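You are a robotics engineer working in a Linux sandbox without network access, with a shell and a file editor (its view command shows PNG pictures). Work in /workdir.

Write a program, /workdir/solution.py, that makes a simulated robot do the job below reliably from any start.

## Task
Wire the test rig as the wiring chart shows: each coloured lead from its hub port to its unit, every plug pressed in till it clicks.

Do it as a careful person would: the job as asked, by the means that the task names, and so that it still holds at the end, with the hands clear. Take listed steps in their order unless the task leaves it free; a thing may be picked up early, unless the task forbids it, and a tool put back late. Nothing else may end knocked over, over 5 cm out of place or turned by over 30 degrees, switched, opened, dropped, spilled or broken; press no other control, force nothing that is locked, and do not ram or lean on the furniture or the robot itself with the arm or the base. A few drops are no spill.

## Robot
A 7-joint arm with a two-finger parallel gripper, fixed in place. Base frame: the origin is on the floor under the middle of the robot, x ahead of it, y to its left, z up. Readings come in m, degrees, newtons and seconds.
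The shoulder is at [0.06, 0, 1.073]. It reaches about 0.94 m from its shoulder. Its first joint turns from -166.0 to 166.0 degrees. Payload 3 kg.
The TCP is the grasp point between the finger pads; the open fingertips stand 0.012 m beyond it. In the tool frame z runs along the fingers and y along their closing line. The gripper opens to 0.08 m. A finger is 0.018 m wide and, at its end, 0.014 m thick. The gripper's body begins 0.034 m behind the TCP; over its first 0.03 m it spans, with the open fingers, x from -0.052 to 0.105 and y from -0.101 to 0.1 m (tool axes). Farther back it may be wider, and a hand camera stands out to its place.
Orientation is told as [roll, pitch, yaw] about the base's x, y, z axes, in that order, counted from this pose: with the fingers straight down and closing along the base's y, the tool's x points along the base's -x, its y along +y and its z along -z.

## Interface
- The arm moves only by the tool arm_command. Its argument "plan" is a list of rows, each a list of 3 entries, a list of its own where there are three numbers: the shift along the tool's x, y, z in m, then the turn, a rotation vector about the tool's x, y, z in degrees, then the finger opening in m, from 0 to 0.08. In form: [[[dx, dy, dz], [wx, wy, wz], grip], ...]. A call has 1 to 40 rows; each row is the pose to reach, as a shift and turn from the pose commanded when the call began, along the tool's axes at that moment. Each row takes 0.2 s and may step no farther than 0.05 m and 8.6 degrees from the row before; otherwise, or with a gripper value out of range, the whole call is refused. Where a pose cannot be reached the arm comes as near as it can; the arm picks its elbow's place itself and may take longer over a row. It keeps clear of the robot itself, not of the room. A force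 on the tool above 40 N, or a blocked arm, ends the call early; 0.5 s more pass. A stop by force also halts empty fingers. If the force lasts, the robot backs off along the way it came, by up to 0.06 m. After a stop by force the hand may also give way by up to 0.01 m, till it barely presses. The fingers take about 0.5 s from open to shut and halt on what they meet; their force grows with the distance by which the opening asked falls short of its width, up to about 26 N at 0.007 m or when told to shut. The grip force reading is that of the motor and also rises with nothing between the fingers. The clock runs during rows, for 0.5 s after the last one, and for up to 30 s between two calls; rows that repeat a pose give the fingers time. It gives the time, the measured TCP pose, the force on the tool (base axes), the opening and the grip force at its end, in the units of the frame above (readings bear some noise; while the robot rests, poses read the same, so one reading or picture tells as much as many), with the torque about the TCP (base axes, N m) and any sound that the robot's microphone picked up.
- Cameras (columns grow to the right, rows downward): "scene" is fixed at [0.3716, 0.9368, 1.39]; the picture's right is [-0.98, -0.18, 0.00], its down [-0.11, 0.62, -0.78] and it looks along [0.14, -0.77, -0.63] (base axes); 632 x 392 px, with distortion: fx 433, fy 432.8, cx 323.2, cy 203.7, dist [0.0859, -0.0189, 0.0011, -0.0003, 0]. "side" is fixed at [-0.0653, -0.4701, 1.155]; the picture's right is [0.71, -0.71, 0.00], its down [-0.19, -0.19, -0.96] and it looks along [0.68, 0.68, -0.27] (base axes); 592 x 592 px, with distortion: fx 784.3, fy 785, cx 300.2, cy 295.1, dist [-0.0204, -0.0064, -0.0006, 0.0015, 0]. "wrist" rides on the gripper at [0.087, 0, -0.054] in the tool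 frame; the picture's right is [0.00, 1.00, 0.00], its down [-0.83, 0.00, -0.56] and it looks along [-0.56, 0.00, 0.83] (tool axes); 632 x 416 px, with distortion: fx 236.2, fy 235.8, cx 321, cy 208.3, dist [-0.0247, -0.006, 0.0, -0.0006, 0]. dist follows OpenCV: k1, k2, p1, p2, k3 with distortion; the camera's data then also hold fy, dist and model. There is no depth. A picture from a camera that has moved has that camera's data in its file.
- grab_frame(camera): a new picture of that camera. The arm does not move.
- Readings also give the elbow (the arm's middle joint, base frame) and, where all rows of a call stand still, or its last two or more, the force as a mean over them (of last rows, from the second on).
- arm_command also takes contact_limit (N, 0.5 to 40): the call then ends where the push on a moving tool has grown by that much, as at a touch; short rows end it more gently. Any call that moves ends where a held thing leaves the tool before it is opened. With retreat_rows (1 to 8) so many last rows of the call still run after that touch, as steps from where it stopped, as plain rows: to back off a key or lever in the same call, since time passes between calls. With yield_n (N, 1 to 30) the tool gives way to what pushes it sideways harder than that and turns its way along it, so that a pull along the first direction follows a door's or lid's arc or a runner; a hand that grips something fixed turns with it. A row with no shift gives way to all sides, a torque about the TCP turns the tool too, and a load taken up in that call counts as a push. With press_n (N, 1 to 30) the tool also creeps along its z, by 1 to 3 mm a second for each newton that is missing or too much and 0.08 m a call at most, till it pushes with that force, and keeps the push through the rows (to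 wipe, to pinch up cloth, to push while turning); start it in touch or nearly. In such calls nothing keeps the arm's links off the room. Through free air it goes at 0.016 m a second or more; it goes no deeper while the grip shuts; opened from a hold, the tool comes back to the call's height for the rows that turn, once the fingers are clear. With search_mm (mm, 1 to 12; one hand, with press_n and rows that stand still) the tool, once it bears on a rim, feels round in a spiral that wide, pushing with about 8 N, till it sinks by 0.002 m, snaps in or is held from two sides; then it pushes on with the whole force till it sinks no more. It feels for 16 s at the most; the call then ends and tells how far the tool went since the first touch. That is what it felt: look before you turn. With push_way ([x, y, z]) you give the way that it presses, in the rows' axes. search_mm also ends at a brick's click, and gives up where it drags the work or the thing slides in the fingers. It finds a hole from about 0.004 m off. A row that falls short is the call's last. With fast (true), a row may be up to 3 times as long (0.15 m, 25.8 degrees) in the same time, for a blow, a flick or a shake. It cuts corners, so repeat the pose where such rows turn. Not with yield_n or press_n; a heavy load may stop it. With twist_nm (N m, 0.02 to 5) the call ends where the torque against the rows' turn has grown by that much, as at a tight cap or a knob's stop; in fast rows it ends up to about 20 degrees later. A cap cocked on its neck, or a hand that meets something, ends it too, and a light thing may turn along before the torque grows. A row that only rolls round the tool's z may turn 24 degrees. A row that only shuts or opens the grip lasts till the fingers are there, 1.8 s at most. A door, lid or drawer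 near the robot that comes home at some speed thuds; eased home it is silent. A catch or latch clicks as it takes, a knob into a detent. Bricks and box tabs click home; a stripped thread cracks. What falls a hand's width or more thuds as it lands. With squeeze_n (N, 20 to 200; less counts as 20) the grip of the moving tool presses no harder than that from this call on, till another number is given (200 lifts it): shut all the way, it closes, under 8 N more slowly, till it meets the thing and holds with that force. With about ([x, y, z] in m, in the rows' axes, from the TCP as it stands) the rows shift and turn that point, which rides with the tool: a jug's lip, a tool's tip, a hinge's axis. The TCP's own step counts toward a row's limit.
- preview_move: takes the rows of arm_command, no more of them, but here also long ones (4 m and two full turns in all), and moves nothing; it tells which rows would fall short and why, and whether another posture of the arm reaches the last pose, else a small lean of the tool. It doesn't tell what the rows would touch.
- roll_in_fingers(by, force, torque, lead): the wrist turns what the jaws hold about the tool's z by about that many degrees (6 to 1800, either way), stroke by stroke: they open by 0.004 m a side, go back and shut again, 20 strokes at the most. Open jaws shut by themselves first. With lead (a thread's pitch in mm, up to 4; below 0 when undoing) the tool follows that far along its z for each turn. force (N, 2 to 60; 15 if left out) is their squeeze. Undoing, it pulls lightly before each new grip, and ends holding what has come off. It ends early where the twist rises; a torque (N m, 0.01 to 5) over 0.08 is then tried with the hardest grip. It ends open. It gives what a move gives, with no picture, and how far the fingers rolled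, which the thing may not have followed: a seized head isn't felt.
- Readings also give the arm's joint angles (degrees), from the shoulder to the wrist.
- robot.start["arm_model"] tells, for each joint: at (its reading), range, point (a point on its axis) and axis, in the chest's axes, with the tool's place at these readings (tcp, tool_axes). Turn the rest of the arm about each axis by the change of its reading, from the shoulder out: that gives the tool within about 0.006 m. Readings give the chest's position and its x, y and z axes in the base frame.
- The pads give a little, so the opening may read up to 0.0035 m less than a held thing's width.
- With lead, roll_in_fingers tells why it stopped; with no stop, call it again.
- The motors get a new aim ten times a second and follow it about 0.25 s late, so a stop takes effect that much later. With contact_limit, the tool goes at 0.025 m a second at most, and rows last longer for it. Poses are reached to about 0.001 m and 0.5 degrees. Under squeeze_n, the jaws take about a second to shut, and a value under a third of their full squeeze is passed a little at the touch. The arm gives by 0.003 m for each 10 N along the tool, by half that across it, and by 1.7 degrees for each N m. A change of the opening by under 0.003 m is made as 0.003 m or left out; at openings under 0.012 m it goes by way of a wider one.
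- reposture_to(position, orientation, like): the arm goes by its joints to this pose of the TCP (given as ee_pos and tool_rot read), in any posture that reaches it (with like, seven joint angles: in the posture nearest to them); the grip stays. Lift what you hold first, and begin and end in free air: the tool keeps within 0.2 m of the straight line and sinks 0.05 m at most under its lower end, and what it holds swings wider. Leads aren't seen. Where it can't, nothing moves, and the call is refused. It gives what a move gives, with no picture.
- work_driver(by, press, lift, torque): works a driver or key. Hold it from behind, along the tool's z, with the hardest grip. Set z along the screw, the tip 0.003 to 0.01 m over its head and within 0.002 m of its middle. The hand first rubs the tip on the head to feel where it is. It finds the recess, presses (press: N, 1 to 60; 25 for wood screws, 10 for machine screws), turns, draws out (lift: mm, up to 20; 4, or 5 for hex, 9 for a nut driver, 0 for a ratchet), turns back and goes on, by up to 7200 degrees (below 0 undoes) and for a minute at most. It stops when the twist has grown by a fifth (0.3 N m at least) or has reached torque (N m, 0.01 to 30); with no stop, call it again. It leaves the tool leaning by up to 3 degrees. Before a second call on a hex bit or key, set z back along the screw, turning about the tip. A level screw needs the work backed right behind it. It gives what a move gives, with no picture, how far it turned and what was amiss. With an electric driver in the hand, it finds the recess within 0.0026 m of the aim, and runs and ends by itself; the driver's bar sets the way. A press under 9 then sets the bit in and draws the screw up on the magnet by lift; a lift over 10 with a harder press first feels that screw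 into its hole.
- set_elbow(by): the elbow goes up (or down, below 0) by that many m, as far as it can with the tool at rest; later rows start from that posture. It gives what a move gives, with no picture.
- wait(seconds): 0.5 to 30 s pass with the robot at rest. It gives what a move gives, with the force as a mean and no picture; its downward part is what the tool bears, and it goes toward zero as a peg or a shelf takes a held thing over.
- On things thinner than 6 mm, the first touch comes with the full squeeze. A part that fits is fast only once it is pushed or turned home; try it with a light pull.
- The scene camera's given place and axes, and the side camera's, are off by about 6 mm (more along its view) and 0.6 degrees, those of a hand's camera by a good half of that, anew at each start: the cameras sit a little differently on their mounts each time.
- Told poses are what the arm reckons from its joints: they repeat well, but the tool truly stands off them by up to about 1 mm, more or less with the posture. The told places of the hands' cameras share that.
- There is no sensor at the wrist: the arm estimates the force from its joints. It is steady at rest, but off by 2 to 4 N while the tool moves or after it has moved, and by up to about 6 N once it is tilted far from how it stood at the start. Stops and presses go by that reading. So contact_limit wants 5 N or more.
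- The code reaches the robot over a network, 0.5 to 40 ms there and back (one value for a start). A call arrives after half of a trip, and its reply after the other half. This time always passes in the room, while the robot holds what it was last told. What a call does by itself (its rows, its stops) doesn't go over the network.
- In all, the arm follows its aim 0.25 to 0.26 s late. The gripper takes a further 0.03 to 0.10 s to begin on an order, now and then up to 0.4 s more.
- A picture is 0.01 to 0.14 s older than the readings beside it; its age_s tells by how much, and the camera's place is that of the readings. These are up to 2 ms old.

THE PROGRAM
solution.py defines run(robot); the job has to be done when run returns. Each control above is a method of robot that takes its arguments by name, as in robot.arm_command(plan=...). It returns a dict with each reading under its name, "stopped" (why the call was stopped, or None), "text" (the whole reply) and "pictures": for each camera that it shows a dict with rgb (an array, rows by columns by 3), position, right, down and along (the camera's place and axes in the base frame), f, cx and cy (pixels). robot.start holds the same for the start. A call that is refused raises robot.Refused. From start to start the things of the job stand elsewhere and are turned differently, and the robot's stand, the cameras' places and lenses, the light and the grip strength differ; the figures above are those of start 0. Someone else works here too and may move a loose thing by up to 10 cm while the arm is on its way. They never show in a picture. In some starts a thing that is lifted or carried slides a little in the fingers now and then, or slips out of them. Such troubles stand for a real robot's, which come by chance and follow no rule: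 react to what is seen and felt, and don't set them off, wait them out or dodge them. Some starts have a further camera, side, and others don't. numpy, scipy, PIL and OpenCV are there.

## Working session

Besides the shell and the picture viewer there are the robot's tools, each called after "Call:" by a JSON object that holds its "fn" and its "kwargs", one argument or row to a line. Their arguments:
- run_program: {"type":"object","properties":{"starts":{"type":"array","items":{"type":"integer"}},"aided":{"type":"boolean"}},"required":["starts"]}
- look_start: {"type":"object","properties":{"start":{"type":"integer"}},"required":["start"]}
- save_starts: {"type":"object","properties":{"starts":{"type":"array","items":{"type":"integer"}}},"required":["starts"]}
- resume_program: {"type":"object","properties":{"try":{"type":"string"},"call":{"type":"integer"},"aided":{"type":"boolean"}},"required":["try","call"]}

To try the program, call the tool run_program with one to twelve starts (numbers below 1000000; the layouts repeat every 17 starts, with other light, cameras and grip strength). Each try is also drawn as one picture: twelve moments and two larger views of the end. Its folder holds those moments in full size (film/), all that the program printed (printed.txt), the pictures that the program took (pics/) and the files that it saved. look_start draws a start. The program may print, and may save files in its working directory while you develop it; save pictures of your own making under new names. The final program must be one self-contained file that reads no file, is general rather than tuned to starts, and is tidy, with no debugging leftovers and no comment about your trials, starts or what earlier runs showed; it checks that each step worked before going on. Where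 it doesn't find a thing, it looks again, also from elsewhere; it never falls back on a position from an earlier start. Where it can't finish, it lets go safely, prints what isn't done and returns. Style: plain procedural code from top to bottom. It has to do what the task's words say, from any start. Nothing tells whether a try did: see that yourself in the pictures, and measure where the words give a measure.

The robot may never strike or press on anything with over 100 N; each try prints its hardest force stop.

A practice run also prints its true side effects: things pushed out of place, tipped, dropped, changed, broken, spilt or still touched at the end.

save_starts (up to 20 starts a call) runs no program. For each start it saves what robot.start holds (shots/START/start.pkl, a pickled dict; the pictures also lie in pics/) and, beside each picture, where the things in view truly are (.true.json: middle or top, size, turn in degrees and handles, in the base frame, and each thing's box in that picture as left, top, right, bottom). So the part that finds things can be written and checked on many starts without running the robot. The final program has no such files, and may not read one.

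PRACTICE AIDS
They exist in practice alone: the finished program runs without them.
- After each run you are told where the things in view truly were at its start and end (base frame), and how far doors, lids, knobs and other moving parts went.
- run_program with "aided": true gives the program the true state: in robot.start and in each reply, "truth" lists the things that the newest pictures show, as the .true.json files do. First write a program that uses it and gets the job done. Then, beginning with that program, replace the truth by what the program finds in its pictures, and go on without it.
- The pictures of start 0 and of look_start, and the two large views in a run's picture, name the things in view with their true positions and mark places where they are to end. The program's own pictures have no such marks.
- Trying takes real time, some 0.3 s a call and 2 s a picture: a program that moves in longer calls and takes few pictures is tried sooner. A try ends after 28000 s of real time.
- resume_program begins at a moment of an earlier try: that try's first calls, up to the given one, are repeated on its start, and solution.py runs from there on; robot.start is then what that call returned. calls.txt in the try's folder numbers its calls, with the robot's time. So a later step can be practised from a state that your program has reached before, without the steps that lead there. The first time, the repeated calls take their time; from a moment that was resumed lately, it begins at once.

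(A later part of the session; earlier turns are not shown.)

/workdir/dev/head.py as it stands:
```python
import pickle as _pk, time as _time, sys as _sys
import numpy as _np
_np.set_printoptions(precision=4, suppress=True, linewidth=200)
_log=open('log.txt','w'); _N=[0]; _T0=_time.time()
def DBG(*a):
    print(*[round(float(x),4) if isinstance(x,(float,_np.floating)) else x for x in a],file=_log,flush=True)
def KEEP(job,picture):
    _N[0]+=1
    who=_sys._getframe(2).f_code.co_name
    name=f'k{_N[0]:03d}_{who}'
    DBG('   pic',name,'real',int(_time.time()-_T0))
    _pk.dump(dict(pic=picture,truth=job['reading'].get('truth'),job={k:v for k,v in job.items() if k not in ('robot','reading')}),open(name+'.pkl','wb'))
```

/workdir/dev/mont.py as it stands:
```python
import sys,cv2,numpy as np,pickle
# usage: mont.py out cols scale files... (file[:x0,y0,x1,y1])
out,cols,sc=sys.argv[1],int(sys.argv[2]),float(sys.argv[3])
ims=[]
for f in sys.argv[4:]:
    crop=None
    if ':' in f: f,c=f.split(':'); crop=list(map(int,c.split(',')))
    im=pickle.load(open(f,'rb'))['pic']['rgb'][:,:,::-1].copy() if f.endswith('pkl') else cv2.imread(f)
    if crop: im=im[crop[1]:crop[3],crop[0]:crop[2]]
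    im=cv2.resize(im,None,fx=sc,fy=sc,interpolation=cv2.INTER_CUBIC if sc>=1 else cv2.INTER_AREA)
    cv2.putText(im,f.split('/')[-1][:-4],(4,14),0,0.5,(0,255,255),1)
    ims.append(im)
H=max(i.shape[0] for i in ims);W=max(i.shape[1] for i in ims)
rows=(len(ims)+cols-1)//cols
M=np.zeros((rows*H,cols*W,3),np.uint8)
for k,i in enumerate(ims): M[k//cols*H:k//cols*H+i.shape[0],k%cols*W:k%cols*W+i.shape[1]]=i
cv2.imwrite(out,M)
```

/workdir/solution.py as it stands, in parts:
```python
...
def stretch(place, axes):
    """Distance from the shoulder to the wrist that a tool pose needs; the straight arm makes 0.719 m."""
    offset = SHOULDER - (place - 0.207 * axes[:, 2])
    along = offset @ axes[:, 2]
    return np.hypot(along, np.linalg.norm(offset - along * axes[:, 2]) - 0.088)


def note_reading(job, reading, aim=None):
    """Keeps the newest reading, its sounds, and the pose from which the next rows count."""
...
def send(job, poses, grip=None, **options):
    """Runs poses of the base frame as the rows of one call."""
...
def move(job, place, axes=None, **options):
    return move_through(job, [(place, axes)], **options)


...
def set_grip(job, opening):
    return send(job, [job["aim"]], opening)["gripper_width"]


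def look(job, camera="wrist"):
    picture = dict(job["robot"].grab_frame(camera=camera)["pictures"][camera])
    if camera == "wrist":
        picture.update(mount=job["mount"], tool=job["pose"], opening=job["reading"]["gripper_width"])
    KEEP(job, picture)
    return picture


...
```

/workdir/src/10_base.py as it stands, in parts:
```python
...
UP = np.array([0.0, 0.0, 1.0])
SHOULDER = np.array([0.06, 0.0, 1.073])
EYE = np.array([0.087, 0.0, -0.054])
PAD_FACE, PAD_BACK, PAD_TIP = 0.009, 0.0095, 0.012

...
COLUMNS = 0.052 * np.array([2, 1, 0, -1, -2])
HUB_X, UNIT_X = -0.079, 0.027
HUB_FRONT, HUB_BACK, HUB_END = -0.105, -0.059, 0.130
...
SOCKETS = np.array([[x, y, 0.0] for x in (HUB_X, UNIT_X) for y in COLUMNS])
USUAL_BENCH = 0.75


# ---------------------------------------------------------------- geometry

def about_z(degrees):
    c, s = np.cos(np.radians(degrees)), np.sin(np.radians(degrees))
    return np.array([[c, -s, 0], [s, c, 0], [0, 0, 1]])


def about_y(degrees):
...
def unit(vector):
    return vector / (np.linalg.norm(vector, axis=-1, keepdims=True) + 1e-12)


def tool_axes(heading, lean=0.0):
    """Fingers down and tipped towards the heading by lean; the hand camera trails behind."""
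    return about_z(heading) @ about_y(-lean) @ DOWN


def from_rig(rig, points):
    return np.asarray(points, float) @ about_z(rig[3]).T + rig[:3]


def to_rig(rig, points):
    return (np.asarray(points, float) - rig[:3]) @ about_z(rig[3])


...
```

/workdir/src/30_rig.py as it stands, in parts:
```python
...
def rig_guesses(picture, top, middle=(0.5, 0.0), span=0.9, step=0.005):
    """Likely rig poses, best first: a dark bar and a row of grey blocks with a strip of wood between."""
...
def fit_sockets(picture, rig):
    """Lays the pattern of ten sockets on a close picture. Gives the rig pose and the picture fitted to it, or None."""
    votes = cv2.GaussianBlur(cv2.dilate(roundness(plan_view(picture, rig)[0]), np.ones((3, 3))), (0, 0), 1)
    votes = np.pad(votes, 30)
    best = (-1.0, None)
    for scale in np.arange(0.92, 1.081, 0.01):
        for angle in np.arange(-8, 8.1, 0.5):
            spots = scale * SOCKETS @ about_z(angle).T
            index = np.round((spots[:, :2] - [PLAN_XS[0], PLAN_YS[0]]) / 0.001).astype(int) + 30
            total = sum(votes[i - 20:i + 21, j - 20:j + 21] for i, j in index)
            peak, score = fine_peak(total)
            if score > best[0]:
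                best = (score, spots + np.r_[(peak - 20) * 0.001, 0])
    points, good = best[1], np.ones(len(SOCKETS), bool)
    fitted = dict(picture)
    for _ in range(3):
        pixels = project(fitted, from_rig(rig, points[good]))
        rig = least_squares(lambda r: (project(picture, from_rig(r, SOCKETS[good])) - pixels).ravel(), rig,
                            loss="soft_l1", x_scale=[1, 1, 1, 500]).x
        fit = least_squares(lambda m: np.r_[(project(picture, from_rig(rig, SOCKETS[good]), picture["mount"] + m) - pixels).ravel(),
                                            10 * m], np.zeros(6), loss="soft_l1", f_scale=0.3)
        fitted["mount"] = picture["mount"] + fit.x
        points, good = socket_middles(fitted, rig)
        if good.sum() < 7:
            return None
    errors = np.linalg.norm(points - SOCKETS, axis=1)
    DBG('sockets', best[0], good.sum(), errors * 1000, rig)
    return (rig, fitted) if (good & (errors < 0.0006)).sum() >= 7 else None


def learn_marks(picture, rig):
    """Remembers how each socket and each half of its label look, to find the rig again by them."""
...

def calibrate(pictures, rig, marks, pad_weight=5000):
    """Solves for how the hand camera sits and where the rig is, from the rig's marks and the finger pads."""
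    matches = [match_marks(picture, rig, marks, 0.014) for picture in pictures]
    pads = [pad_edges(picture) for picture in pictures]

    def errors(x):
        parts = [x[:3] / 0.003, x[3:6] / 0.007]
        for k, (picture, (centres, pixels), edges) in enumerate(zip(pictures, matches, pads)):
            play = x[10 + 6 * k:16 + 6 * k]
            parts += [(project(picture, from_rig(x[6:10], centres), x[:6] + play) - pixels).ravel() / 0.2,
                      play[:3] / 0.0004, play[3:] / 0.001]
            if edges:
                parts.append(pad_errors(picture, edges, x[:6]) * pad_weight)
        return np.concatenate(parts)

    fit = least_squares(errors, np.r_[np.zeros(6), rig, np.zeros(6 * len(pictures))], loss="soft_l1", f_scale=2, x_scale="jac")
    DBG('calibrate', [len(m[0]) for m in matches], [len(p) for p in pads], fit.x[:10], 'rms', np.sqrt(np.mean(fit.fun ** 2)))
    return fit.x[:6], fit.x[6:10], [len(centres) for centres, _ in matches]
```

View /workdir/start0/pics/000_scene.png

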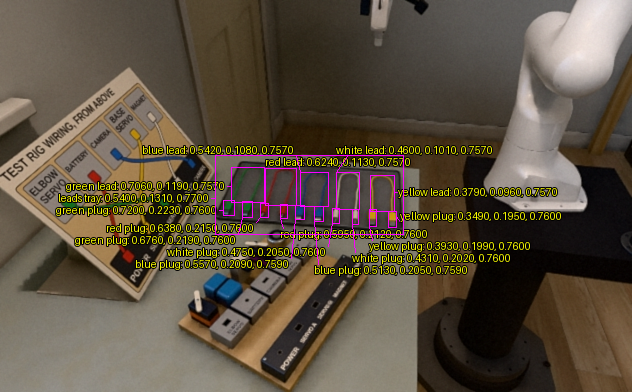

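```bash
cd /workdir && python3 dev/mont.py v/a.png 3 1 runs/006_start12/k_b_side.pkl:0,100,592,516 runs/006_start12/k_b_wrist.pkl runs/006_start12/k_c_wrist.pkl runs/006_start12/k_d_wrist.pkl runs/006_start12/k_f_scene.pkl runs/006_start12/k_f_wrist.pkl && echo ok
```

```text
ok
```

View /workdir/v/a.png

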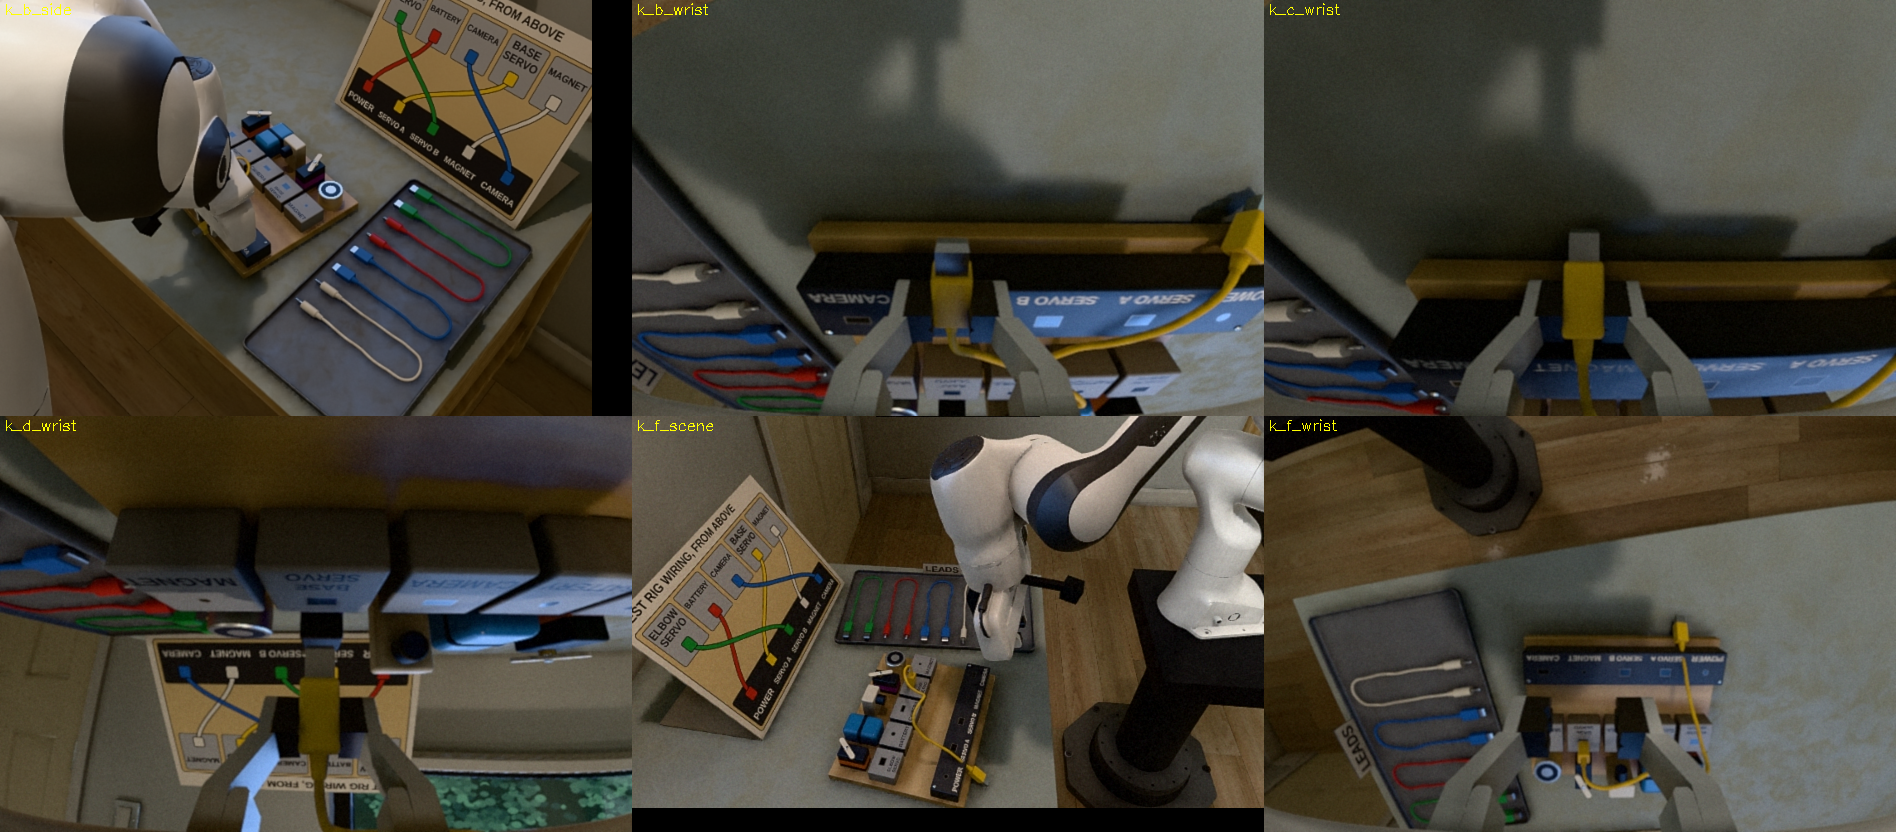

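```bash
cd /workdir && python3 - <<'E'
import re
s=open('src/10_base.py').read()
s=s.replace("PAD_FACE, PAD_BACK, PAD_TIP = 0.009, 0.0095, 0.012","PAD_FACE, PAD_BACK, PAD_TIP = 0.009, 0.0096, 0.0105")
s=s.replace('''USUAL_BENCH = 0.75
''','''USUAL_BENCH = 0.75

# A plug's frame: origin where the nose leaves the body, z along the nose, y across its wide side.
BODY, RELIEF = 0.026, 0.010
PLUGS = {"blue": dict(size=(0.010, 0.017), nose=(0.0045, 0.012, 0.009), round=False),
         "green": dict(size=(0.013, 0.015), nose=(0.008, 0.0115, 0.013), round=False),
         "red": dict(size=(0.012, 0.012), nose=(0.0055, 0.0055, 0.010), round=True),
         "yellow": dict(size=(0.013, 0.015), nose=(0.008, 0.0115, 0.013), round=False),
         "white": dict(size=(0.011, 0.011), nose=(0.0035, 0.0035, 0.014), round=True)}
''')
open('src/10_base.py','w').write(s)
s=open('src/30_rig.py').read()
s=s.replace("if good.sum() < 7:","if good.sum() < 6:").replace("(good & (errors < 0.0006)).sum() >= 7","(good & (errors < 0.0006)).sum() >= 6")
s=s.replace("pad_weight=5000","pad_weight=2000")
s+='''

def bearing(point):
    return np.degrees(np.arctan2(point[1] - SHOULDER[1], point[0] - SHOULDER[0]))


def view(job, target, heading, lean, height, back):
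    """Takes a picture with the hand camera that high over the target and that far behind it."""
    axes = tool_axes(heading, lean)
    place = target + UP * height - about_z(heading)[:, 0] * back - axes @ EYE
    while stretch(place, axes) > 0.70:
        place = place - 0.01 * about_z(bearing(place))[:, 0]
    move(job, place, axes, speed=0.25, spin=50)
    return look(job)


def measure_rig(job, guess):
    """Closes in on a guess, and measures both the rig and the hand camera's seat. Tells whether the rig was there."""
    overview = view(job, guess[:3], bearing(guess) - 20, -10, 0.38, 0.15)
    for rig in rig_guesses(overview, guess[2], guess[:2], 0.35)[:1]:
        middle = from_rig(rig, [-0.03, 0, 0])
        pictures = [view(job, middle, rig[3], -4, 0.18, 0.075)]
        fitted = fit_sockets(pictures[0], rig)
        if fitted:
            rig, marks = fitted[0], learn_marks(fitted[1], fitted[0])
            pictures += [view(job, middle, rig[3] + swing, -5, 0.2, 0.13) for swing in (65, -50)]
            mount, rig, counts = calibrate(pictures, rig, marks)
            if min(counts) >= 8:
                job.update(mount=mount, rig=rig, marks=marks)
                return True
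    return False
'''
open('src/30_rig.py','w').write(s)
E
cat > dev/truth.py <<'E'


def true_plugs(job, c):
    T = job['reading']['truth']; L = [t for t in T if t['name'] == c + ' lead']
    out = []
    for t in T:
        if t['name'] != c + ' plug': continue
        ce = np.array(t['centre']); e = min([np.array(L[0]['corners'][i]) for i in (0, -1)], key=lambda e: np.linalg.norm(e - ce))
        a = unit(ce - e)
        if t['tilt'] >= 5:
            a = np.r_[unit(a[:2]) * np.sin(np.radians(t['tilt'])), np.sign(a[2] + 1e-9) * abs(np.cos(np.radians(t['tilt'])))]
        n = PLUGS[c]['nose'][2]
        out.append((ce + a * ((BODY + RELIEF + n) / 2 - n), a, t))
    return out


def TP(job, c, tag=''):
    DBG('   true', tag, c, [(t['centre'], t['yaw'], t['tilt']) for t in job['reading'].get('truth') or [] if t['name'] in (c + ' plug', 'test rig')])


def true_held(job, c):
    p, R = job['pose']
    s, a, t = min(true_plugs(job, c), key=lambda x: np.linalg.norm(x[0] - p))
    at = R.T @ a
    return R.T @ (s - p), np.degrees(np.arctan2(at[0], at[2]))
E
cat > dev/e6.py <<'E'
def run(robot):
    job=dict(robot=robot,grip=0.08,sounds='',mount=np.zeros(6)); note_reading(job,robot.start)
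    g=rig_guesses(robot.start['pictures']['scene'],.794)[0]
    col=min(dict(yellow=(.6318,.3605),blue=(.56,.388),red=(.575,.335),white=(.575,.46),green=(.54,.453)).items(),key=lambda kv:np.linalg.norm(g[:2]-kv[1]))[0]
    hub=dict(red=0,yellow=1,green=2,white=3,blue=4)[col]; un=5+dict(red=1,yellow=3,green=0,white=4,blue=2)[col]
    print(col, measure_rig(job,g)); rig=job['rig']; print(rig,job['mount'])
    P=PLUGS[col]
    s,a,t=min(true_plugs(dict(reading=robot.start),col),key=lambda x:x[0][0])
    H=t['yaw']+90; a=-about_z(H)[:,0]
    view(job,s,H,-25,.25,0.0)
    view(job,s,H,-40,.16,-0.0)
    A=tool_axes(H,-45); p=s-a*.021; p[2]=.754+.016
    move(job,p+UP*.03,A,grip=.032); look(job); move(job,p,speed=.05); look(job); set_grip(job,0); look(job); TP(job,col)
    move(job,p+[0,-.03,.34]); look(job); TP(job,col); DBG('held',*true_held(job,col))
    side=1 if hub>=2 else -1
    move(job,from_rig(rig,[-.2,COLUMNS[hub]+.13*side,.3]),tool_axes(rig[3],20))
    move(job,from_rig(rig,[-.2,COLUMNS[hub]+.13*side,.2]))
    sh=A.T@(s-p); sh[1]=0; th=45.; ax=np.array([np.sin(np.radians(th)),0,np.cos(np.radians(th))]); tip=sh+ax*P['nose'][2]
    def at(k,dx,dy,h,dl=0,dh=0):
        A=tool_axes(rig[3]+dh,th+dl); return from_rig(rig,SOCKETS[k]+[dx,dy,h])-A@tip,A
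    move(job,*at(hub,0,0,.02)); look(job); DBG('held',*true_held(job,col),'assumed',sh); TP(job,col)
    for dx,dy,dl,dh in [(0,12,0,0),(0,0,0,0),(1,0,0,0),(2,0,0,0),(3,0,0,0),(-1,0,0,0),(-2,0,0,0),(-3,0,0,0),(0,1,0,0),(0,2,0,0),(0,-1,0,0),(0,-2,0,0),(0,0,5,0),(0,0,-5,0),(0,0,-10,0),(0,0,0,6)]:
        move(job,*at(hub,dx/1e3,dy/1e3,.003,dl,dh))
        if (dx,dy,dl,dh)==(0,0,0,0): look(job)
        move(job,*at(hub,dx/1e3,dy/1e3,-P['nose'][2]+.004,dl,dh),speed=.01,contact_limit=6)
        r=job['reading']; print((dx,dy,dl,dh),(to_rig(rig,job['pose'][0]+job['pose'][1]@tip)-SOCKETS[hub]).round(4)*1000,r['contact_force'],bool(r['stopped']),r.get('heard',''))
        TP(job,col)
        move(job,*at(hub,dx/1e3,dy/1e3,.003,dl,dh),speed=.03)
    DBG('held',*true_held(job,col)); look(job)
    # wipe
    back=HUB_BACK-HUB_X+P['nose'][0]/2
    piv=sh-ax*.019
    def wipe(dx,h,lean):
        A=tool_axes(rig[3],lean); return from_rig(rig,SOCKETS[hub]+[back+dx,0,h+.019+P['nose'][2]])-A@piv,A
    move(job,*wipe(.016,.006,28)); move(job,*wipe(.016,-.007,28),speed=.03); look(job)
    w=job['reading']['gripper_width']; set_grip(job,w-.001); DBG('held',*true_held(job,col))
    for dx in (.008,.004,0):
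        move(job,*wipe(dx,-.006,28),speed=.015); DBG('held',*true_held(job,col)); TP(job,col)
    set_grip(job,0); look(job); DBG('held',*true_held(job,col))
    move(job,*wipe(.002,.008,28),speed=.03); look(job); DBG('held',*true_held(job,col)); TP(job,col)
    th=28.; ax=np.array([np.sin(np.radians(th)),0,np.cos(np.radians(th))]); tip=piv+ax*(.019+P['nose'][2])
    move(job,*at(un,0,0,.02));move(job,*at(un,0,0,.004)); look(job); TP(job,col)
    move(job,*at(un,0,0,-P['nose'][2]),speed=.01,contact_limit=8); TP(job,col)
    r=job['reading']; print('unit',(to_rig(rig,job['pose'][0]+job['pose'][1]@tip)-SOCKETS[un]).round(4)*1000,r['contact_force'],bool(r['stopped']),r.get('heard',''))
    r=send(job,[job['aim']]*10,press_n=24,search_mm=4,push_way=ax.tolist()); job['aim']=job['pose']
    print(r['text'][:900]); TP(job,col); look(job)
    set_grip(job,.026); move(job,job['aim'][0]+UP*.02-job['aim'][1][:,2]*.1); TP(job,col)
    view(job,from_rig(rig,[-.1,0,0]),rig[3],-15,.27,.1); look(job,'scene')
E
cat dev/head.py src/*.py dev/truth.py dev/e6.py > solution.py; python3 -c "import ast;ast.parse(open('solution.py').read())"
```

```text
(no output)
```

Call:
{"fn": "run_program", "kwargs": {
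  "starts": [12,3,5,6,0],
  "aided": true
}}

```text
start 12: the program ran to its end; ended at 98 s after 96 calls; force stops 0; side effects: none; picture: runs/008_start12/film.png
truly, at the start (base frame, m): red lead middle [0.709, 0.041, 0.757]; red plug middle [0.729, 0.142, 0.76], turned -179.0 degrees; red plug middle [0.685, 0.141, 0.76], turned -179.0 degrees; yellow lead middle [0.463, 0.037, 0.757]; yellow plug middle [0.483, 0.139, 0.76], turned -179.0 degrees; yellow plug middle [0.439, 0.138, 0.76], turned -179.0 degrees; green lead middle [0.791, 0.042, 0.757]; green plug middle [0.811, 0.145, 0.76], turned -179.0 degrees; green plug middle [0.767, 0.144, 0.76], turned -179.0 degrees; white lead middle [0.545, 0.038, 0.757]; white plug middle [0.565, 0.141, 0.76], turned -179.0 degrees; white plug middle [0.521, 0.14, 0.76], turned -179.0 degrees; blue lead middle [0.626, 0.04, 0.757]; blue plug middle [0.647, 0.14, 0.759], turned -179.0 degrees; blue plug middle [0.603, 0.139, 0.759], turned -179.0 degrees; test rig middle [0.631, 0.361, 0.785], turned -100.0 degrees
truly, at the end (base frame, m): red lead middle [0.716, 0.04, 0.757]; red plug middle [0.732, 0.141, 0.76], turned -175.0 degrees; red plug middle [0.688, 0.14, 0.76], turned -176.0 degrees; yellow lead middle [0.627, 0.367, 0.811]; yellow plug middle [0.486, 0.41, 0.768], turned -160.0 degrees; yellow plug middle [0.65, 0.305, 0.805], turned -100.0 degrees; green lead middle [0.799, 0.041, 0.757]; green plug middle [0.818, 0.143, 0.76], turned -178.0 degrees; green plug middle [0.774, 0.143, 0.76], turned -178.0 degrees; white lead middle [0.553, 0.037, 0.757]; white plug middle [0.569, 0.14, 0.76], turned -176.0 degrees; white plug middle [0.524, 0.139, 0.76], turned -175.0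 degrees; blue lead middle [0.635, 0.039, 0.757]; blue plug middle [0.654, 0.139, 0.759], turned -178.0 degrees; blue plug middle [0.61, 0.138, 0.759], turned -178.0 degrees; test rig middle [0.631, 0.361, 0.785], turned -100.0 degrees
yellow True
[ 0.6314  0.3612  0.7929 -9.6799] [ 0.0005 -0.0001  0.0038 -0.0002  0.0015 -0.0066]
(0, 12, 0, 0) [-0.4 12.3  1.2] [1.2, -0.6, -1.7] True 
(0, 0, 0, 0) [-0.3 -0.2 -0.4] [1.4, -0.8, -2.4] True 
(1, 0, 0, 0) [ 0.5  0.1 -0.3] [0.9, -0.5, -2.7] True 
(2, 0, 0, 0) [2.9 0.2 0.5] [0.8, -0.1, -2.3] True 
(3, 0, 0, 0) [2.5 0.5 0.2] [1.0, -0.1, -2.1] True 
(-1, 0, 0, 0) [ 0.6 -0.1 -1.7] [2.6, -0.3, -2.3] True 
(-2, 0, 0, 0) [-3.3 -0.8  0.8] [1.1, -0.6, -2.1] True 
(-3, 0, 0, 0) [-2.5 -0.  -0.1] [1.5, 0.8, -2.0] True 
(0, 1, 0, 0) [0.2 1.1 0.4] [1.1, 0.2, -1.0] True 
(0, 2, 0, 0) [-0.5  2.5  1. ] [-0.4, 0.0, -1.7] True 
(0, -1, 0, 0) [ 0.4 -0.9  0.3] [1.2, 0.7, -3.2] True 
(0, -2, 0, 0) [-0.2 -2.1  0.9] [1.6, 0.5, -2.4] True 
(0, 0, 5, 0) [-0.2 -0.2 -4.1] [1.3, -0.1, -4.8] True 
(0, 0, -5, 0) [-0.4  0.1 -1.1] [1.0, -0.8, 0.5] True 
(0, 0, -10, 0) [ 0.   0.3 -0.4] [1.2, 0.7, -2.8] True 
(0, 0, 0, 6) [-0.1 -0.5 -0. ] [1.7, 0.4, -3.3] True 
unit [ 1.1  0.3 -1.8] [1.0, 0.7, 0.1] True 
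time_s: 93.9
ee_pos: [0.637, 0.3075, 0.8165]
tool_rot: [-0.3, -32.0, -9.6]
contact_force: [-1.5, -0.5, 0.9]
mean force: [0.29, 0.53, 9.8]
wrist_torque: [-0.11, 0.12, 0.06]
gripper_width: 0.014
grasp_force: 36.6
joint angles: [62.4, 42.1, -34.8, 117.9, -19.1, 3.9, 68.0]
elbow: [0.2229, 0.2099, 1.2621]
joints allow a turn about the tool's z of: [110.0, -310.0]
the tool went since the first touch: [-0.0042, 0.0007, -0.0109]
chest position: [-0.0002, -0.0, 1.073]
chest axes: [[1.0, 0.0, 0.0002], [0.0, 1.0, 0.0001], [-0.0002, -0.0001, 1.0]]
heard: snap
stopped in row 10: it sank and bears again, or is held from two sides; the commanded pose is now the measured one

start 3: the program ran to its end; ended at 109 s after 96 calls; force stops 0; side effects: none; picture: runs/008_start3/film.png
truly, at the start (base frame, m): red lead middle [0.658, 0.078, 0.757]; red plug middle [0.679, 0.178, 0.76], turned -180.0 degrees; red plug middle [0.635, 0.178, 0.76], turned -180.0 degrees; yellow lead middle [0.412, 0.077, 0.757]; yellow plug middle [0.433, 0.178, 0.76], turned -180.0 degrees; yellow plug middle [0.389, 0.178, 0.76], turned -180.0 degrees; green lead middle [0.74, 0.078, 0.757]; green plug middle [0.761, 0.18, 0.76], turned -180.0 degrees; green plug middle [0.717, 0.18, 0.76], turned -180.0 degrees; white lead middle [0.494, 0.077, 0.757]; white plug middle [0.515, 0.179, 0.76], turned -180.0 degrees; white plug middle [0.471, 0.179, 0.76], turned -180.0 degrees; blue lead middle [0.575, 0.078, 0.757]; blue plug middle [0.597, 0.177, 0.759], turned -180.0 degrees; blue plug middle [0.553, 0.177, 0.759], turned -180.0 degrees; leads tray middle [0.576, 0.101, 0.77], turned -180.0 degrees
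truly, at the end (base frame, m): red lead middle [0.658, 0.078, 0.757]; red plug middle [0.679, 0.178, 0.76], turned -180.0 degrees; red plug middle [0.635, 0.178, 0.76], turned -180.0 degrees; yellow lead middle [0.412, 0.077, 0.757]; yellow plug middle [0.433, 0.178, 0.76], turned -180.0 degrees; yellow plug middle [0.389, 0.178, 0.76], turned -180.0 degrees; green lead middle [0.74, 0.078, 0.757]; green plug middle [0.761, 0.18, 0.76], turned -180.0 degrees; green plug middle [0.717, 0.18, 0.76], turned -180.0 degrees; white lead middle [0.494, 0.077, 0.757]; white plug middle [0.515, 0.179, 0.76], turned -180.0 degrees; white plug middle [0.471, 0.179, 0.76], turned -180.0 degrees; blue lead middle [0.561, 0.452, 0.82]; blue plug middle [0.434, 0.437, 0.768], turned -88.0 degrees; blue plug middle [0.586, 0.384, 0.812], turned -100.0 degrees; test rig middle [0.559, 0.389, 0.785], turned -100.0 degrees
blue True
[  0.5595   0.3885   0.7927 -10.1139] [ 0.0007 -0.0036 -0.0048  0.0011  0.0033  0.0002]
(0, 12, 0, 0) [ 0.3 11.7  0.6] [-1.5, -0.5, 2.4] True 
(0, 0, 0, 0) [-0.3  0.6  1. ] [-1.4, -0.8, 2.8] True 
(1, 0, 0, 0) [ 0.8 -0.6  0.3] [-2.5, 0.3, 4.7] True 
(2, 0, 0, 0) [1.7 0.4 0.8] [-2.6, 0.1, 4.2] True 
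(3, 0, 0, 0) [3.9 0.1 0.6] [-1.2, 0.0, 2.5] True 
(-1, 0, 0, 0) [-0.5 -0.5  0.4] [-1.2, -0.5, 2.4] True 
(-2, 0, 0, 0) [-2.3 -0.4  0.7] [-1.4, -0.5, 2.3] True 
(-3, 0, 0, 0) [-2.5  0.3  0.8] [-2.0, -1.3, 3.1] True 
(0, 1, 0, 0) [-1.   1.6  0.5] [-0.9, -1.4, 2.9] True 
(0, 2, 0, 0) [1.3 1.8 0.4] [-1.0, -1.5, 4.1] True 
(0, -1, 0, 0) [-0.8 -1.3  0.3] [-2.4, -1.2, 4.4] True 
(0, -2, 0, 0) [ 0.3 -1.9  0.5] [-0.9, -1.3, 4.3] True 
(0, 0, 5, 0) [ 0.4  0.4 -0.6] [0.7, 0.1, 5.5] True 
(0, 0, -5, 0) [ 0.1  0.3 -0.2] [-0.7, -1.0, 4.1] True 
(0, 0, -10, 0) [ 0.3  0.3 -0.9] [2.1, 0.1, 5.0] True 
(0, 0, 0, 6) [-0.9 -1.   0.2] [-1.7, -1.2, 2.9] True 
unit [ 0.6  0.4 -3.4] [-0.9, 0.8, 2.2] True 
time_s: 104.7
ee_pos: [0.5742, 0.3869, 0.8198]
tool_rot: [-1.3, -29.2, -9.7]
contact_force: [-2.2, -1.4, 15.2]
mean force: [-1.35, -0.03, 10.33]
wrist_torque: [0.14, -0.33, 0.0]
gripper_width: 0.0165
grasp_force: 25.6
joint angles: [73.9, 41.0, -35.6, 117.4, -12.6, 12.6, 70.4]
elbow: [0.1779, 0.2341, 1.2679]
joints allow a turn about the tool's z of: [100.0, -310.0]
the tool went since the first touch: [-0.0028, 0.001, -0.0022]
chest position: [-0.0004, -0.0001, 1.073]
chest axes: [[1.0, 0.0, 0.0003], [0.0, 1.0, 0.0002], [-0.0003, -0.0002, 1.0]]

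start 5: the program ran to its end; ended at 107 s after 96 calls; force stops 0; side effects: none; picture: runs/008_start5/film.png
truly, at the start (base frame, m): red lead middle [0.671, 0.007, 0.757]; red plug middle [0.689, 0.108, 0.76], turned -178.0 degrees; red plug middle [0.645, 0.106, 0.76], turned -178.0 degrees; yellow lead middle [0.425, -0.002, 0.757]; yellow plug middle [0.443, 0.1, 0.76], turned -178.0 degrees; yellow plug middle [0.399, 0.098, 0.76], turned -178.0 degrees; green lead middle [0.753, 0.01, 0.757]; green plug middle [0.771, 0.113, 0.76], turned -178.0 degrees; green plug middle [0.727, 0.111, 0.76], turned -178.0 degrees; white lead middle [0.507, 0.001, 0.757]; white plug middle [0.525, 0.104, 0.76], turned -178.0 degrees; white plug middle [0.481, 0.102, 0.76], turned -178.0 degrees; blue lead middle [0.589, 0.004, 0.757]; blue plug middle [0.607, 0.105, 0.759], turned -178.0 degrees; blue plug middle [0.563, 0.103, 0.759], turned -178.0 degrees; leads tray middle [0.588, 0.027, 0.77], turned -178.0 degrees
truly, at the end (base frame, m): red lead middle [0.627, 0.415, 0.819]; red plug middle [0.53, 0.358, 0.777], turned -56.0 degrees; red plug middle [0.605, 0.378, 0.812], turned -93.0 degrees; yellow lead middle [0.425, -0.002, 0.757]; yellow plug middle [0.443, 0.1, 0.76], turned -178.0 degrees; yellow plug middle [0.399, 0.098, 0.76], turned -178.0 degrees; green lead middle [0.753, 0.01, 0.757]; green plug middle [0.771, 0.113, 0.76], turned -178.0 degrees; green plug middle [0.727, 0.111, 0.76], turned -178.0 degrees; white lead middle [0.507, 0.001, 0.757]; white plug middle [0.525, 0.104, 0.76], turned -178.0 degrees; white plug middle [0.481, 0.102, 0.76], turned -178.0 degrees; blue lead middle [0.59, 0.004, 0.757];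 blue plug middle [0.616, 0.105, 0.759], turned 178.0 degrees; blue plug middle [0.563, 0.103, 0.759], turned -178.0 degrees; test rig middle [0.573, 0.331, 0.785], turned -96.0 degrees
red True
[ 0.5736  0.3306  0.7927 -5.57  ] [ 0.0021 -0.0028  0.0032 -0.0029 -0.0032 -0.0066]
(0, 12, 0, 0) [ 0.4 11.3  2.9] [1.3, -2.0, 2.3] True 
(0, 0, 0, 0) [-0.   0.4  2.1] [0.9, 0.0, -0.2] True 
(1, 0, 0, 0) [1.2 0.1 0.6] [2.2, -0.3, 2.7] True 
(2, 0, 0, 0) [2.1 0.2 0.6] [2.7, -0.8, 2.4] True 
(3, 0, 0, 0) [3.4 0.3 0.6] [3.8, -0.9, 1.4] True 
(-1, 0, 0, 0) [-1.  -0.9  1.4] [3.7, -0.8, 0.4] True 
(-2, 0, 0, 0) [-2.5  0.2  2. ] [2.7, -1.0, 0.5] True 
(-3, 0, 0, 0) [-2.7  0.1  2.2] [1.8, -0.7, -0.1] True 
(0, 1, 0, 0) [0.9 0.7 0.8] [3.4, -1.0, 1.5] True 
(0, 2, 0, 0) [-0.5  1.   1.2] [4.5, -2.3, 1.8] True 
(0, -1, 0, 0) [-0.5  0.8 -0.4] [3.1, -1.0, 0.8] True 
(0, -2, 0, 0) [ 0.1 -2.9  1.7] [2.5, -0.1, -0.8] True 
(0, 0, 5, 0) [-0.6  0.2 -1.3] [3.2, -0.4, 0.4] True 
(0, 0, -5, 0) [0.3 0.3 0.2] [3.2, -0.1, 2.6] True 
(0, 0, -10, 0) [0.6 0.  0.4] [2.5, -0.9, 2.0] True 
(0, 0, 0, 6) [-0.6 -0.   0.1] [1.9, -1.9, 0.9] True 
unit [ 0.9  0.2 -0.2] [2.9, 0.1, 3.3] True 
time_s: 102.7
ee_pos: [0.591, 0.3797, 0.8187]
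tool_rot: [0.1, -30.0, -5.3]
contact_force: [6.0, 4.5, 7.9]
mean force: [2.86, 1.01, 9.07]
wrist_torque: [0.37, 0.12, 0.08]
gripper_width: 0.0109
grasp_force: 34.2
joint angles: [-108.3, -42.1, 144.9, 117.7, -7.4, 6.8, 60.5]
elbow: [0.187, 0.2339, 1.2622]
joints allow a turn about the tool's z of: [110.0, -300.0]
the tool went since the first touch: [-0.0063, -0.0008, -0.0069]
chest position: [0.0, -0.0001, 1.073]
chest axes: [[1.0, 0.0, 0.0001], [0.0, 1.0, 0.0], [-0.0001, 0.0, 1.0]]

start 6: the program ran to its end; ended at 97 s after 96 calls; force stops 0; side effects: none; picture: runs/008_start6/film.png
truly, at the start (base frame, m): red lead middle [0.656, 0.143, 0.757]; red plug middle [0.683, 0.242, 0.76], turned 178.0 degrees; red plug middle [0.639, 0.244, 0.76], turned 178.0 degrees; yellow lead middle [0.411, 0.154, 0.757]; yellow plug middle [0.437, 0.254, 0.76], turned 178.0 degrees; yellow plug middle [0.393, 0.256, 0.76], turned 178.0 degrees; green lead middle [0.739, 0.139, 0.757]; green plug middle [0.765, 0.24, 0.76], turned 178.0 degrees; green plug middle [0.721, 0.242, 0.76], turned 178.0 degrees; white lead middle [0.493, 0.15, 0.757]; white plug middle [0.519, 0.251, 0.76], turned 178.0 degrees; white plug middle [0.475, 0.253, 0.76], turned 178.0 degrees; blue lead middle [0.574, 0.147, 0.757]; blue plug middle [0.601, 0.245, 0.759], turned 178.0 degrees; blue plug middle [0.557, 0.247, 0.759], turned 178.0 degrees
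truly, at the end (base frame, m): red lead middle [0.656, 0.143, 0.757]; red plug middle [0.683, 0.242, 0.76], turned 178.0 degrees; red plug middle [0.639, 0.244, 0.76], turned 178.0 degrees; yellow lead middle [0.411, 0.154, 0.757]; yellow plug middle [0.437, 0.254, 0.76], turned 178.0 degrees; yellow plug middle [0.393, 0.256, 0.76], turned 178.0 degrees; green lead middle [0.739, 0.139, 0.757]; green plug middle [0.765, 0.24, 0.76], turned 178.0 degrees; green plug middle [0.721, 0.242, 0.76], turned 178.0 degrees; white lead middle [0.573, 0.464, 0.825]; white plug middle [0.447, 0.544, 0.768], turned -123.0 degrees; white plug middle [0.594, 0.358, 0.804], turned -91.0 degrees; blue lead middle [0.574, 0.147, 0.757]; blue plug middle [0.601, 0.245, 0.759], turned 178.0 degrees; blue plug middle [0.557, 0.247, 0.759], turned 178.0 degrees; test rig middle [0.569, 0.463, 0.785], turned -91.0 degrees
white True
[ 0.5692  0.462   0.7925 -1.5534] [ 0.0042 -0.0025  0.003  -0.0044  0.0024  0.0037]
(0, 12, 0, 0) [-0.2 11.4  0.9] [-1.1, -2.8, -0.2] True 
(0, 0, 0, 0) [ 0.1  0.2 -2.3] [1.0, -2.1, 2.3] True 
(1, 0, 0, 0) [ 0.2  0.2 -1.2] [0.9, -2.6, 0.3] True 
(2, 0, 0, 0) [ 2.2 -0.3  1.3] [0.0, -1.6, -1.4] True 
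(3, 0, 0, 0) [3.9 0.2 1.1] [0.6, -2.6, 0.0] True 
(-1, 0, 0, 0) [-0.9  0.3  0.4] [2.4, -1.8, -0.1] True 
(-2, 0, 0, 0) [-1.6  0.  -0.4] [0.5, -0.7, 0.5] True 
(-3, 0, 0, 0) [-4.  -0.2  1.2] [1.6, -2.6, 1.4] True 
(0, 1, 0, 0) [-0.2  1.   0.3] [1.4, -2.1, 0.3] True 
(0, 2, 0, 0) [-0.4  2.1  1. ] [0.8, -3.2, 1.1] True 
(0, -1, 0, 0) [ 0.8 -0.5  0.5] [1.7, -3.1, -0.9] True 
(0, -2, 0, 0) [ 0.1 -2.1  1.1] [0.8, -2.3, 1.8] True 
(0, 0, 5, 0) [-0.8  0.2 -0.9] [0.9, -3.7, 2.3] True 
(0, 0, -5, 0) [ 0.5 -0.2  0.1] [1.3, -2.1, -0.8] True 
(0, 0, -10, 0) [ 0.  -0.1 -1.1] [1.2, -2.1, 1.3] True 
(0, 0, 0, 6) [-0.2 -0.1 -0.6] [1.2, -1.6, 1.0] True 
unit [ 1.   0.5 -0.5] [0.4, -0.3, -0.8] True 
time_s: 92.7
ee_pos: [0.5841, 0.358, 0.8155]
tool_rot: [0.4, -30.6, -1.8]
contact_force: [1.6, -2.6, 2.9]
mean force: [0.68, -2.06, 12.83]
wrist_torque: [0.12, 0.52, 0.23]
gripper_width: 0.0103
grasp_force: 26.5
joint angles: [68.0, 39.6, -34.1, 122.0, -20.3, 1.2, 66.5]
elbow: [0.1979, 0.218, 1.273]
joints allow a turn about the tool's z of: [120.0, -310.0]
the tool went since the first touch: [-0.0014, 0.0003, -0.0111]
chest position: [-0.0001, 0.0001, 1.0731]
chest axes: [[1.0, 0.0, 0.0001], [0.0, 1.0, 0.0], [-0.0001, 0.0, 1.0]]
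heard: snap
stopped in row 10: it sank and bears again, or is held from two sides; the commanded pose is now the measured one

start 0: the program ran to its end; ended at 102 s after 96 calls; force stops 0; side effects: none; picture: runs/008_start0/film.png
truly, at the start (base frame, m): red lead middle [0.624, 0.113, 0.757]; red plug middle [0.638, 0.215, 0.76], turned -176.0 degrees; red plug middle [0.595, 0.212, 0.76], turned -176.0 degrees; yellow lead middle [0.379, 0.096, 0.757]; yellow plug middle [0.393, 0.199, 0.76], turned -176.0 degrees; yellow plug middle [0.349, 0.195, 0.76], turned -176.0 degrees; green lead middle [0.706, 0.119, 0.757]; green plug middle [0.72, 0.223, 0.76], turned -176.0 degrees; green plug middle [0.676, 0.219, 0.76], turned -176.0 degrees; white lead middle [0.46, 0.101, 0.757]; white plug middle [0.475, 0.205, 0.76], turned -176.0 degrees; white plug middle [0.431, 0.202, 0.76], turned -176.0 degrees; blue lead middle [0.542, 0.108, 0.757]; blue plug middle [0.557, 0.209, 0.759], turned -176.0 degrees; blue plug middle [0.513, 0.205, 0.759], turned -176.0 degrees; leads tray middle [0.54, 0.131, 0.77], turned -176.0 degrees
truly, at the end (base frame, m): red lead middle [0.624, 0.113, 0.757]; red plug middle [0.638, 0.215, 0.76], turned -176.0 degrees; red plug middle [0.595, 0.212, 0.76], turned -176.0 degrees; yellow lead middle [0.379, 0.096, 0.757]; yellow plug middle [0.393, 0.199, 0.76], turned -176.0 degrees; yellow plug middle [0.349, 0.195, 0.76], turned -176.0 degrees; green lead middle [0.593, 0.6, 0.812]; green plug middle [0.462, 0.597, 0.77], turned -100.0 degrees; green plug middle [0.602, 0.541, 0.804], turned -110.0 degrees; white lead middle [0.46, 0.101, 0.757]; white plug middle [0.475, 0.205, 0.76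], turned -176.0 degrees; white plug middle [0.431, 0.202, 0.76], turned -176.0 degrees; blue lead middle [0.542, 0.108, 0.757]; blue plug middle [0.557, 0.209, 0.759], turned -176.0 degrees; blue plug middle [0.513, 0.205, 0.759], turned -176.0 degrees; test rig middle [0.539, 0.454, 0.785], turned -111.0 degrees
green True
[  0.54     0.4536   0.7924 -20.66  ] [ 0.0021 -0.0019 -0.002  -0.0048  0.0055 -0.001 ]
(0, 12, 0, 0) [-0.  12.2  1.2] [2.1, -1.2, 2.6] True 
(0, 0, 0, 0) [1.2 0.1 0.2] [3.6, -2.4, 2.3] True 
(1, 0, 0, 0) [-0.3 -0.7  0.8] [2.1, 0.0, 0.9] True 
(2, 0, 0, 0) [ 3.3  0.2 -1. ] [2.7, -1.5, 1.7] True 
(3, 0, 0, 0) [ 2.6  0.2 -2.2] [2.3, -1.7, 3.1] True 
(-1, 0, 0, 0) [-1.8  0.5  0.8] [0.7, -0.6, 2.2] True 
(-2, 0, 0, 0) [-2.   0.1  0.9] [0.5, -2.3, 2.0] True 
(-3, 0, 0, 0) [-2.6 -0.8  0.9] [0.4, -0.1, 3.1] True 
(0, 1, 0, 0) [-0.2  1.2  0.2] [0.6, -1.0, 2.9] True 
(0, 2, 0, 0) [-0.6  2.1  1. ] [2.3, -1.9, 2.1] True 
(0, -1, 0, 0) [ 0.1 -0.4  0.2] [1.2, -0.3, 0.5] True 
(0, -2, 0, 0) [ 0.3 -2.3  1.1] [0.6, -0.8, 2.0] True 
(0, 0, 5, 0) [ 0.7  0.4 -0.2] [2.0, -0.8, 1.7] True 
(0, 0, -5, 0) [ 0.1 -0.1 -1.2] [1.3, -2.4, 1.1] True 
(0, 0, -10, 0) [-0.7  0.2 -2. ] [0.9, -0.2, 2.6] True 
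(0, 0, 0, 6) [-0.6  0.2 -2.1] [1.0, -0.7, 1.0] True 
unit [ 0.9  0.4 -7.3] [0.4, 0.2, 0.9] True 
time_s: 97.7
ee_pos: [0.593, 0.5449, 0.8152]
tool_rot: [0.2, -30.1, -20.4]
contact_force: [1.7, -1.6, 2.8]
mean force: [0.82, -1.1, 9.95]
wrist_torque: [-0.01, 0.17, 0.03]
gripper_width: 0.0144
grasp_force: 26.4
joint angles: [75.4, 60.3, -34.4, 79.6, -0.1, 38.5, 78.8]
elbow: [0.183, 0.2863, 1.171]
joints allow a turn about the tool's z of: [60.0, -310.0]
the tool went since the first touch: [-0.0013, 0.0004, -0.0067]
chest position: [-0.0001, -0.0001, 1.0729]
chest axes: [[1.0, 0.0, 0.0], [0.0, 1.0, 0.0], [0.0, 0.0, 1.0]]
heard: snap
stopped in row 10: it sank and bears again, or is held from two sides; the commanded pose is now the measured one
```

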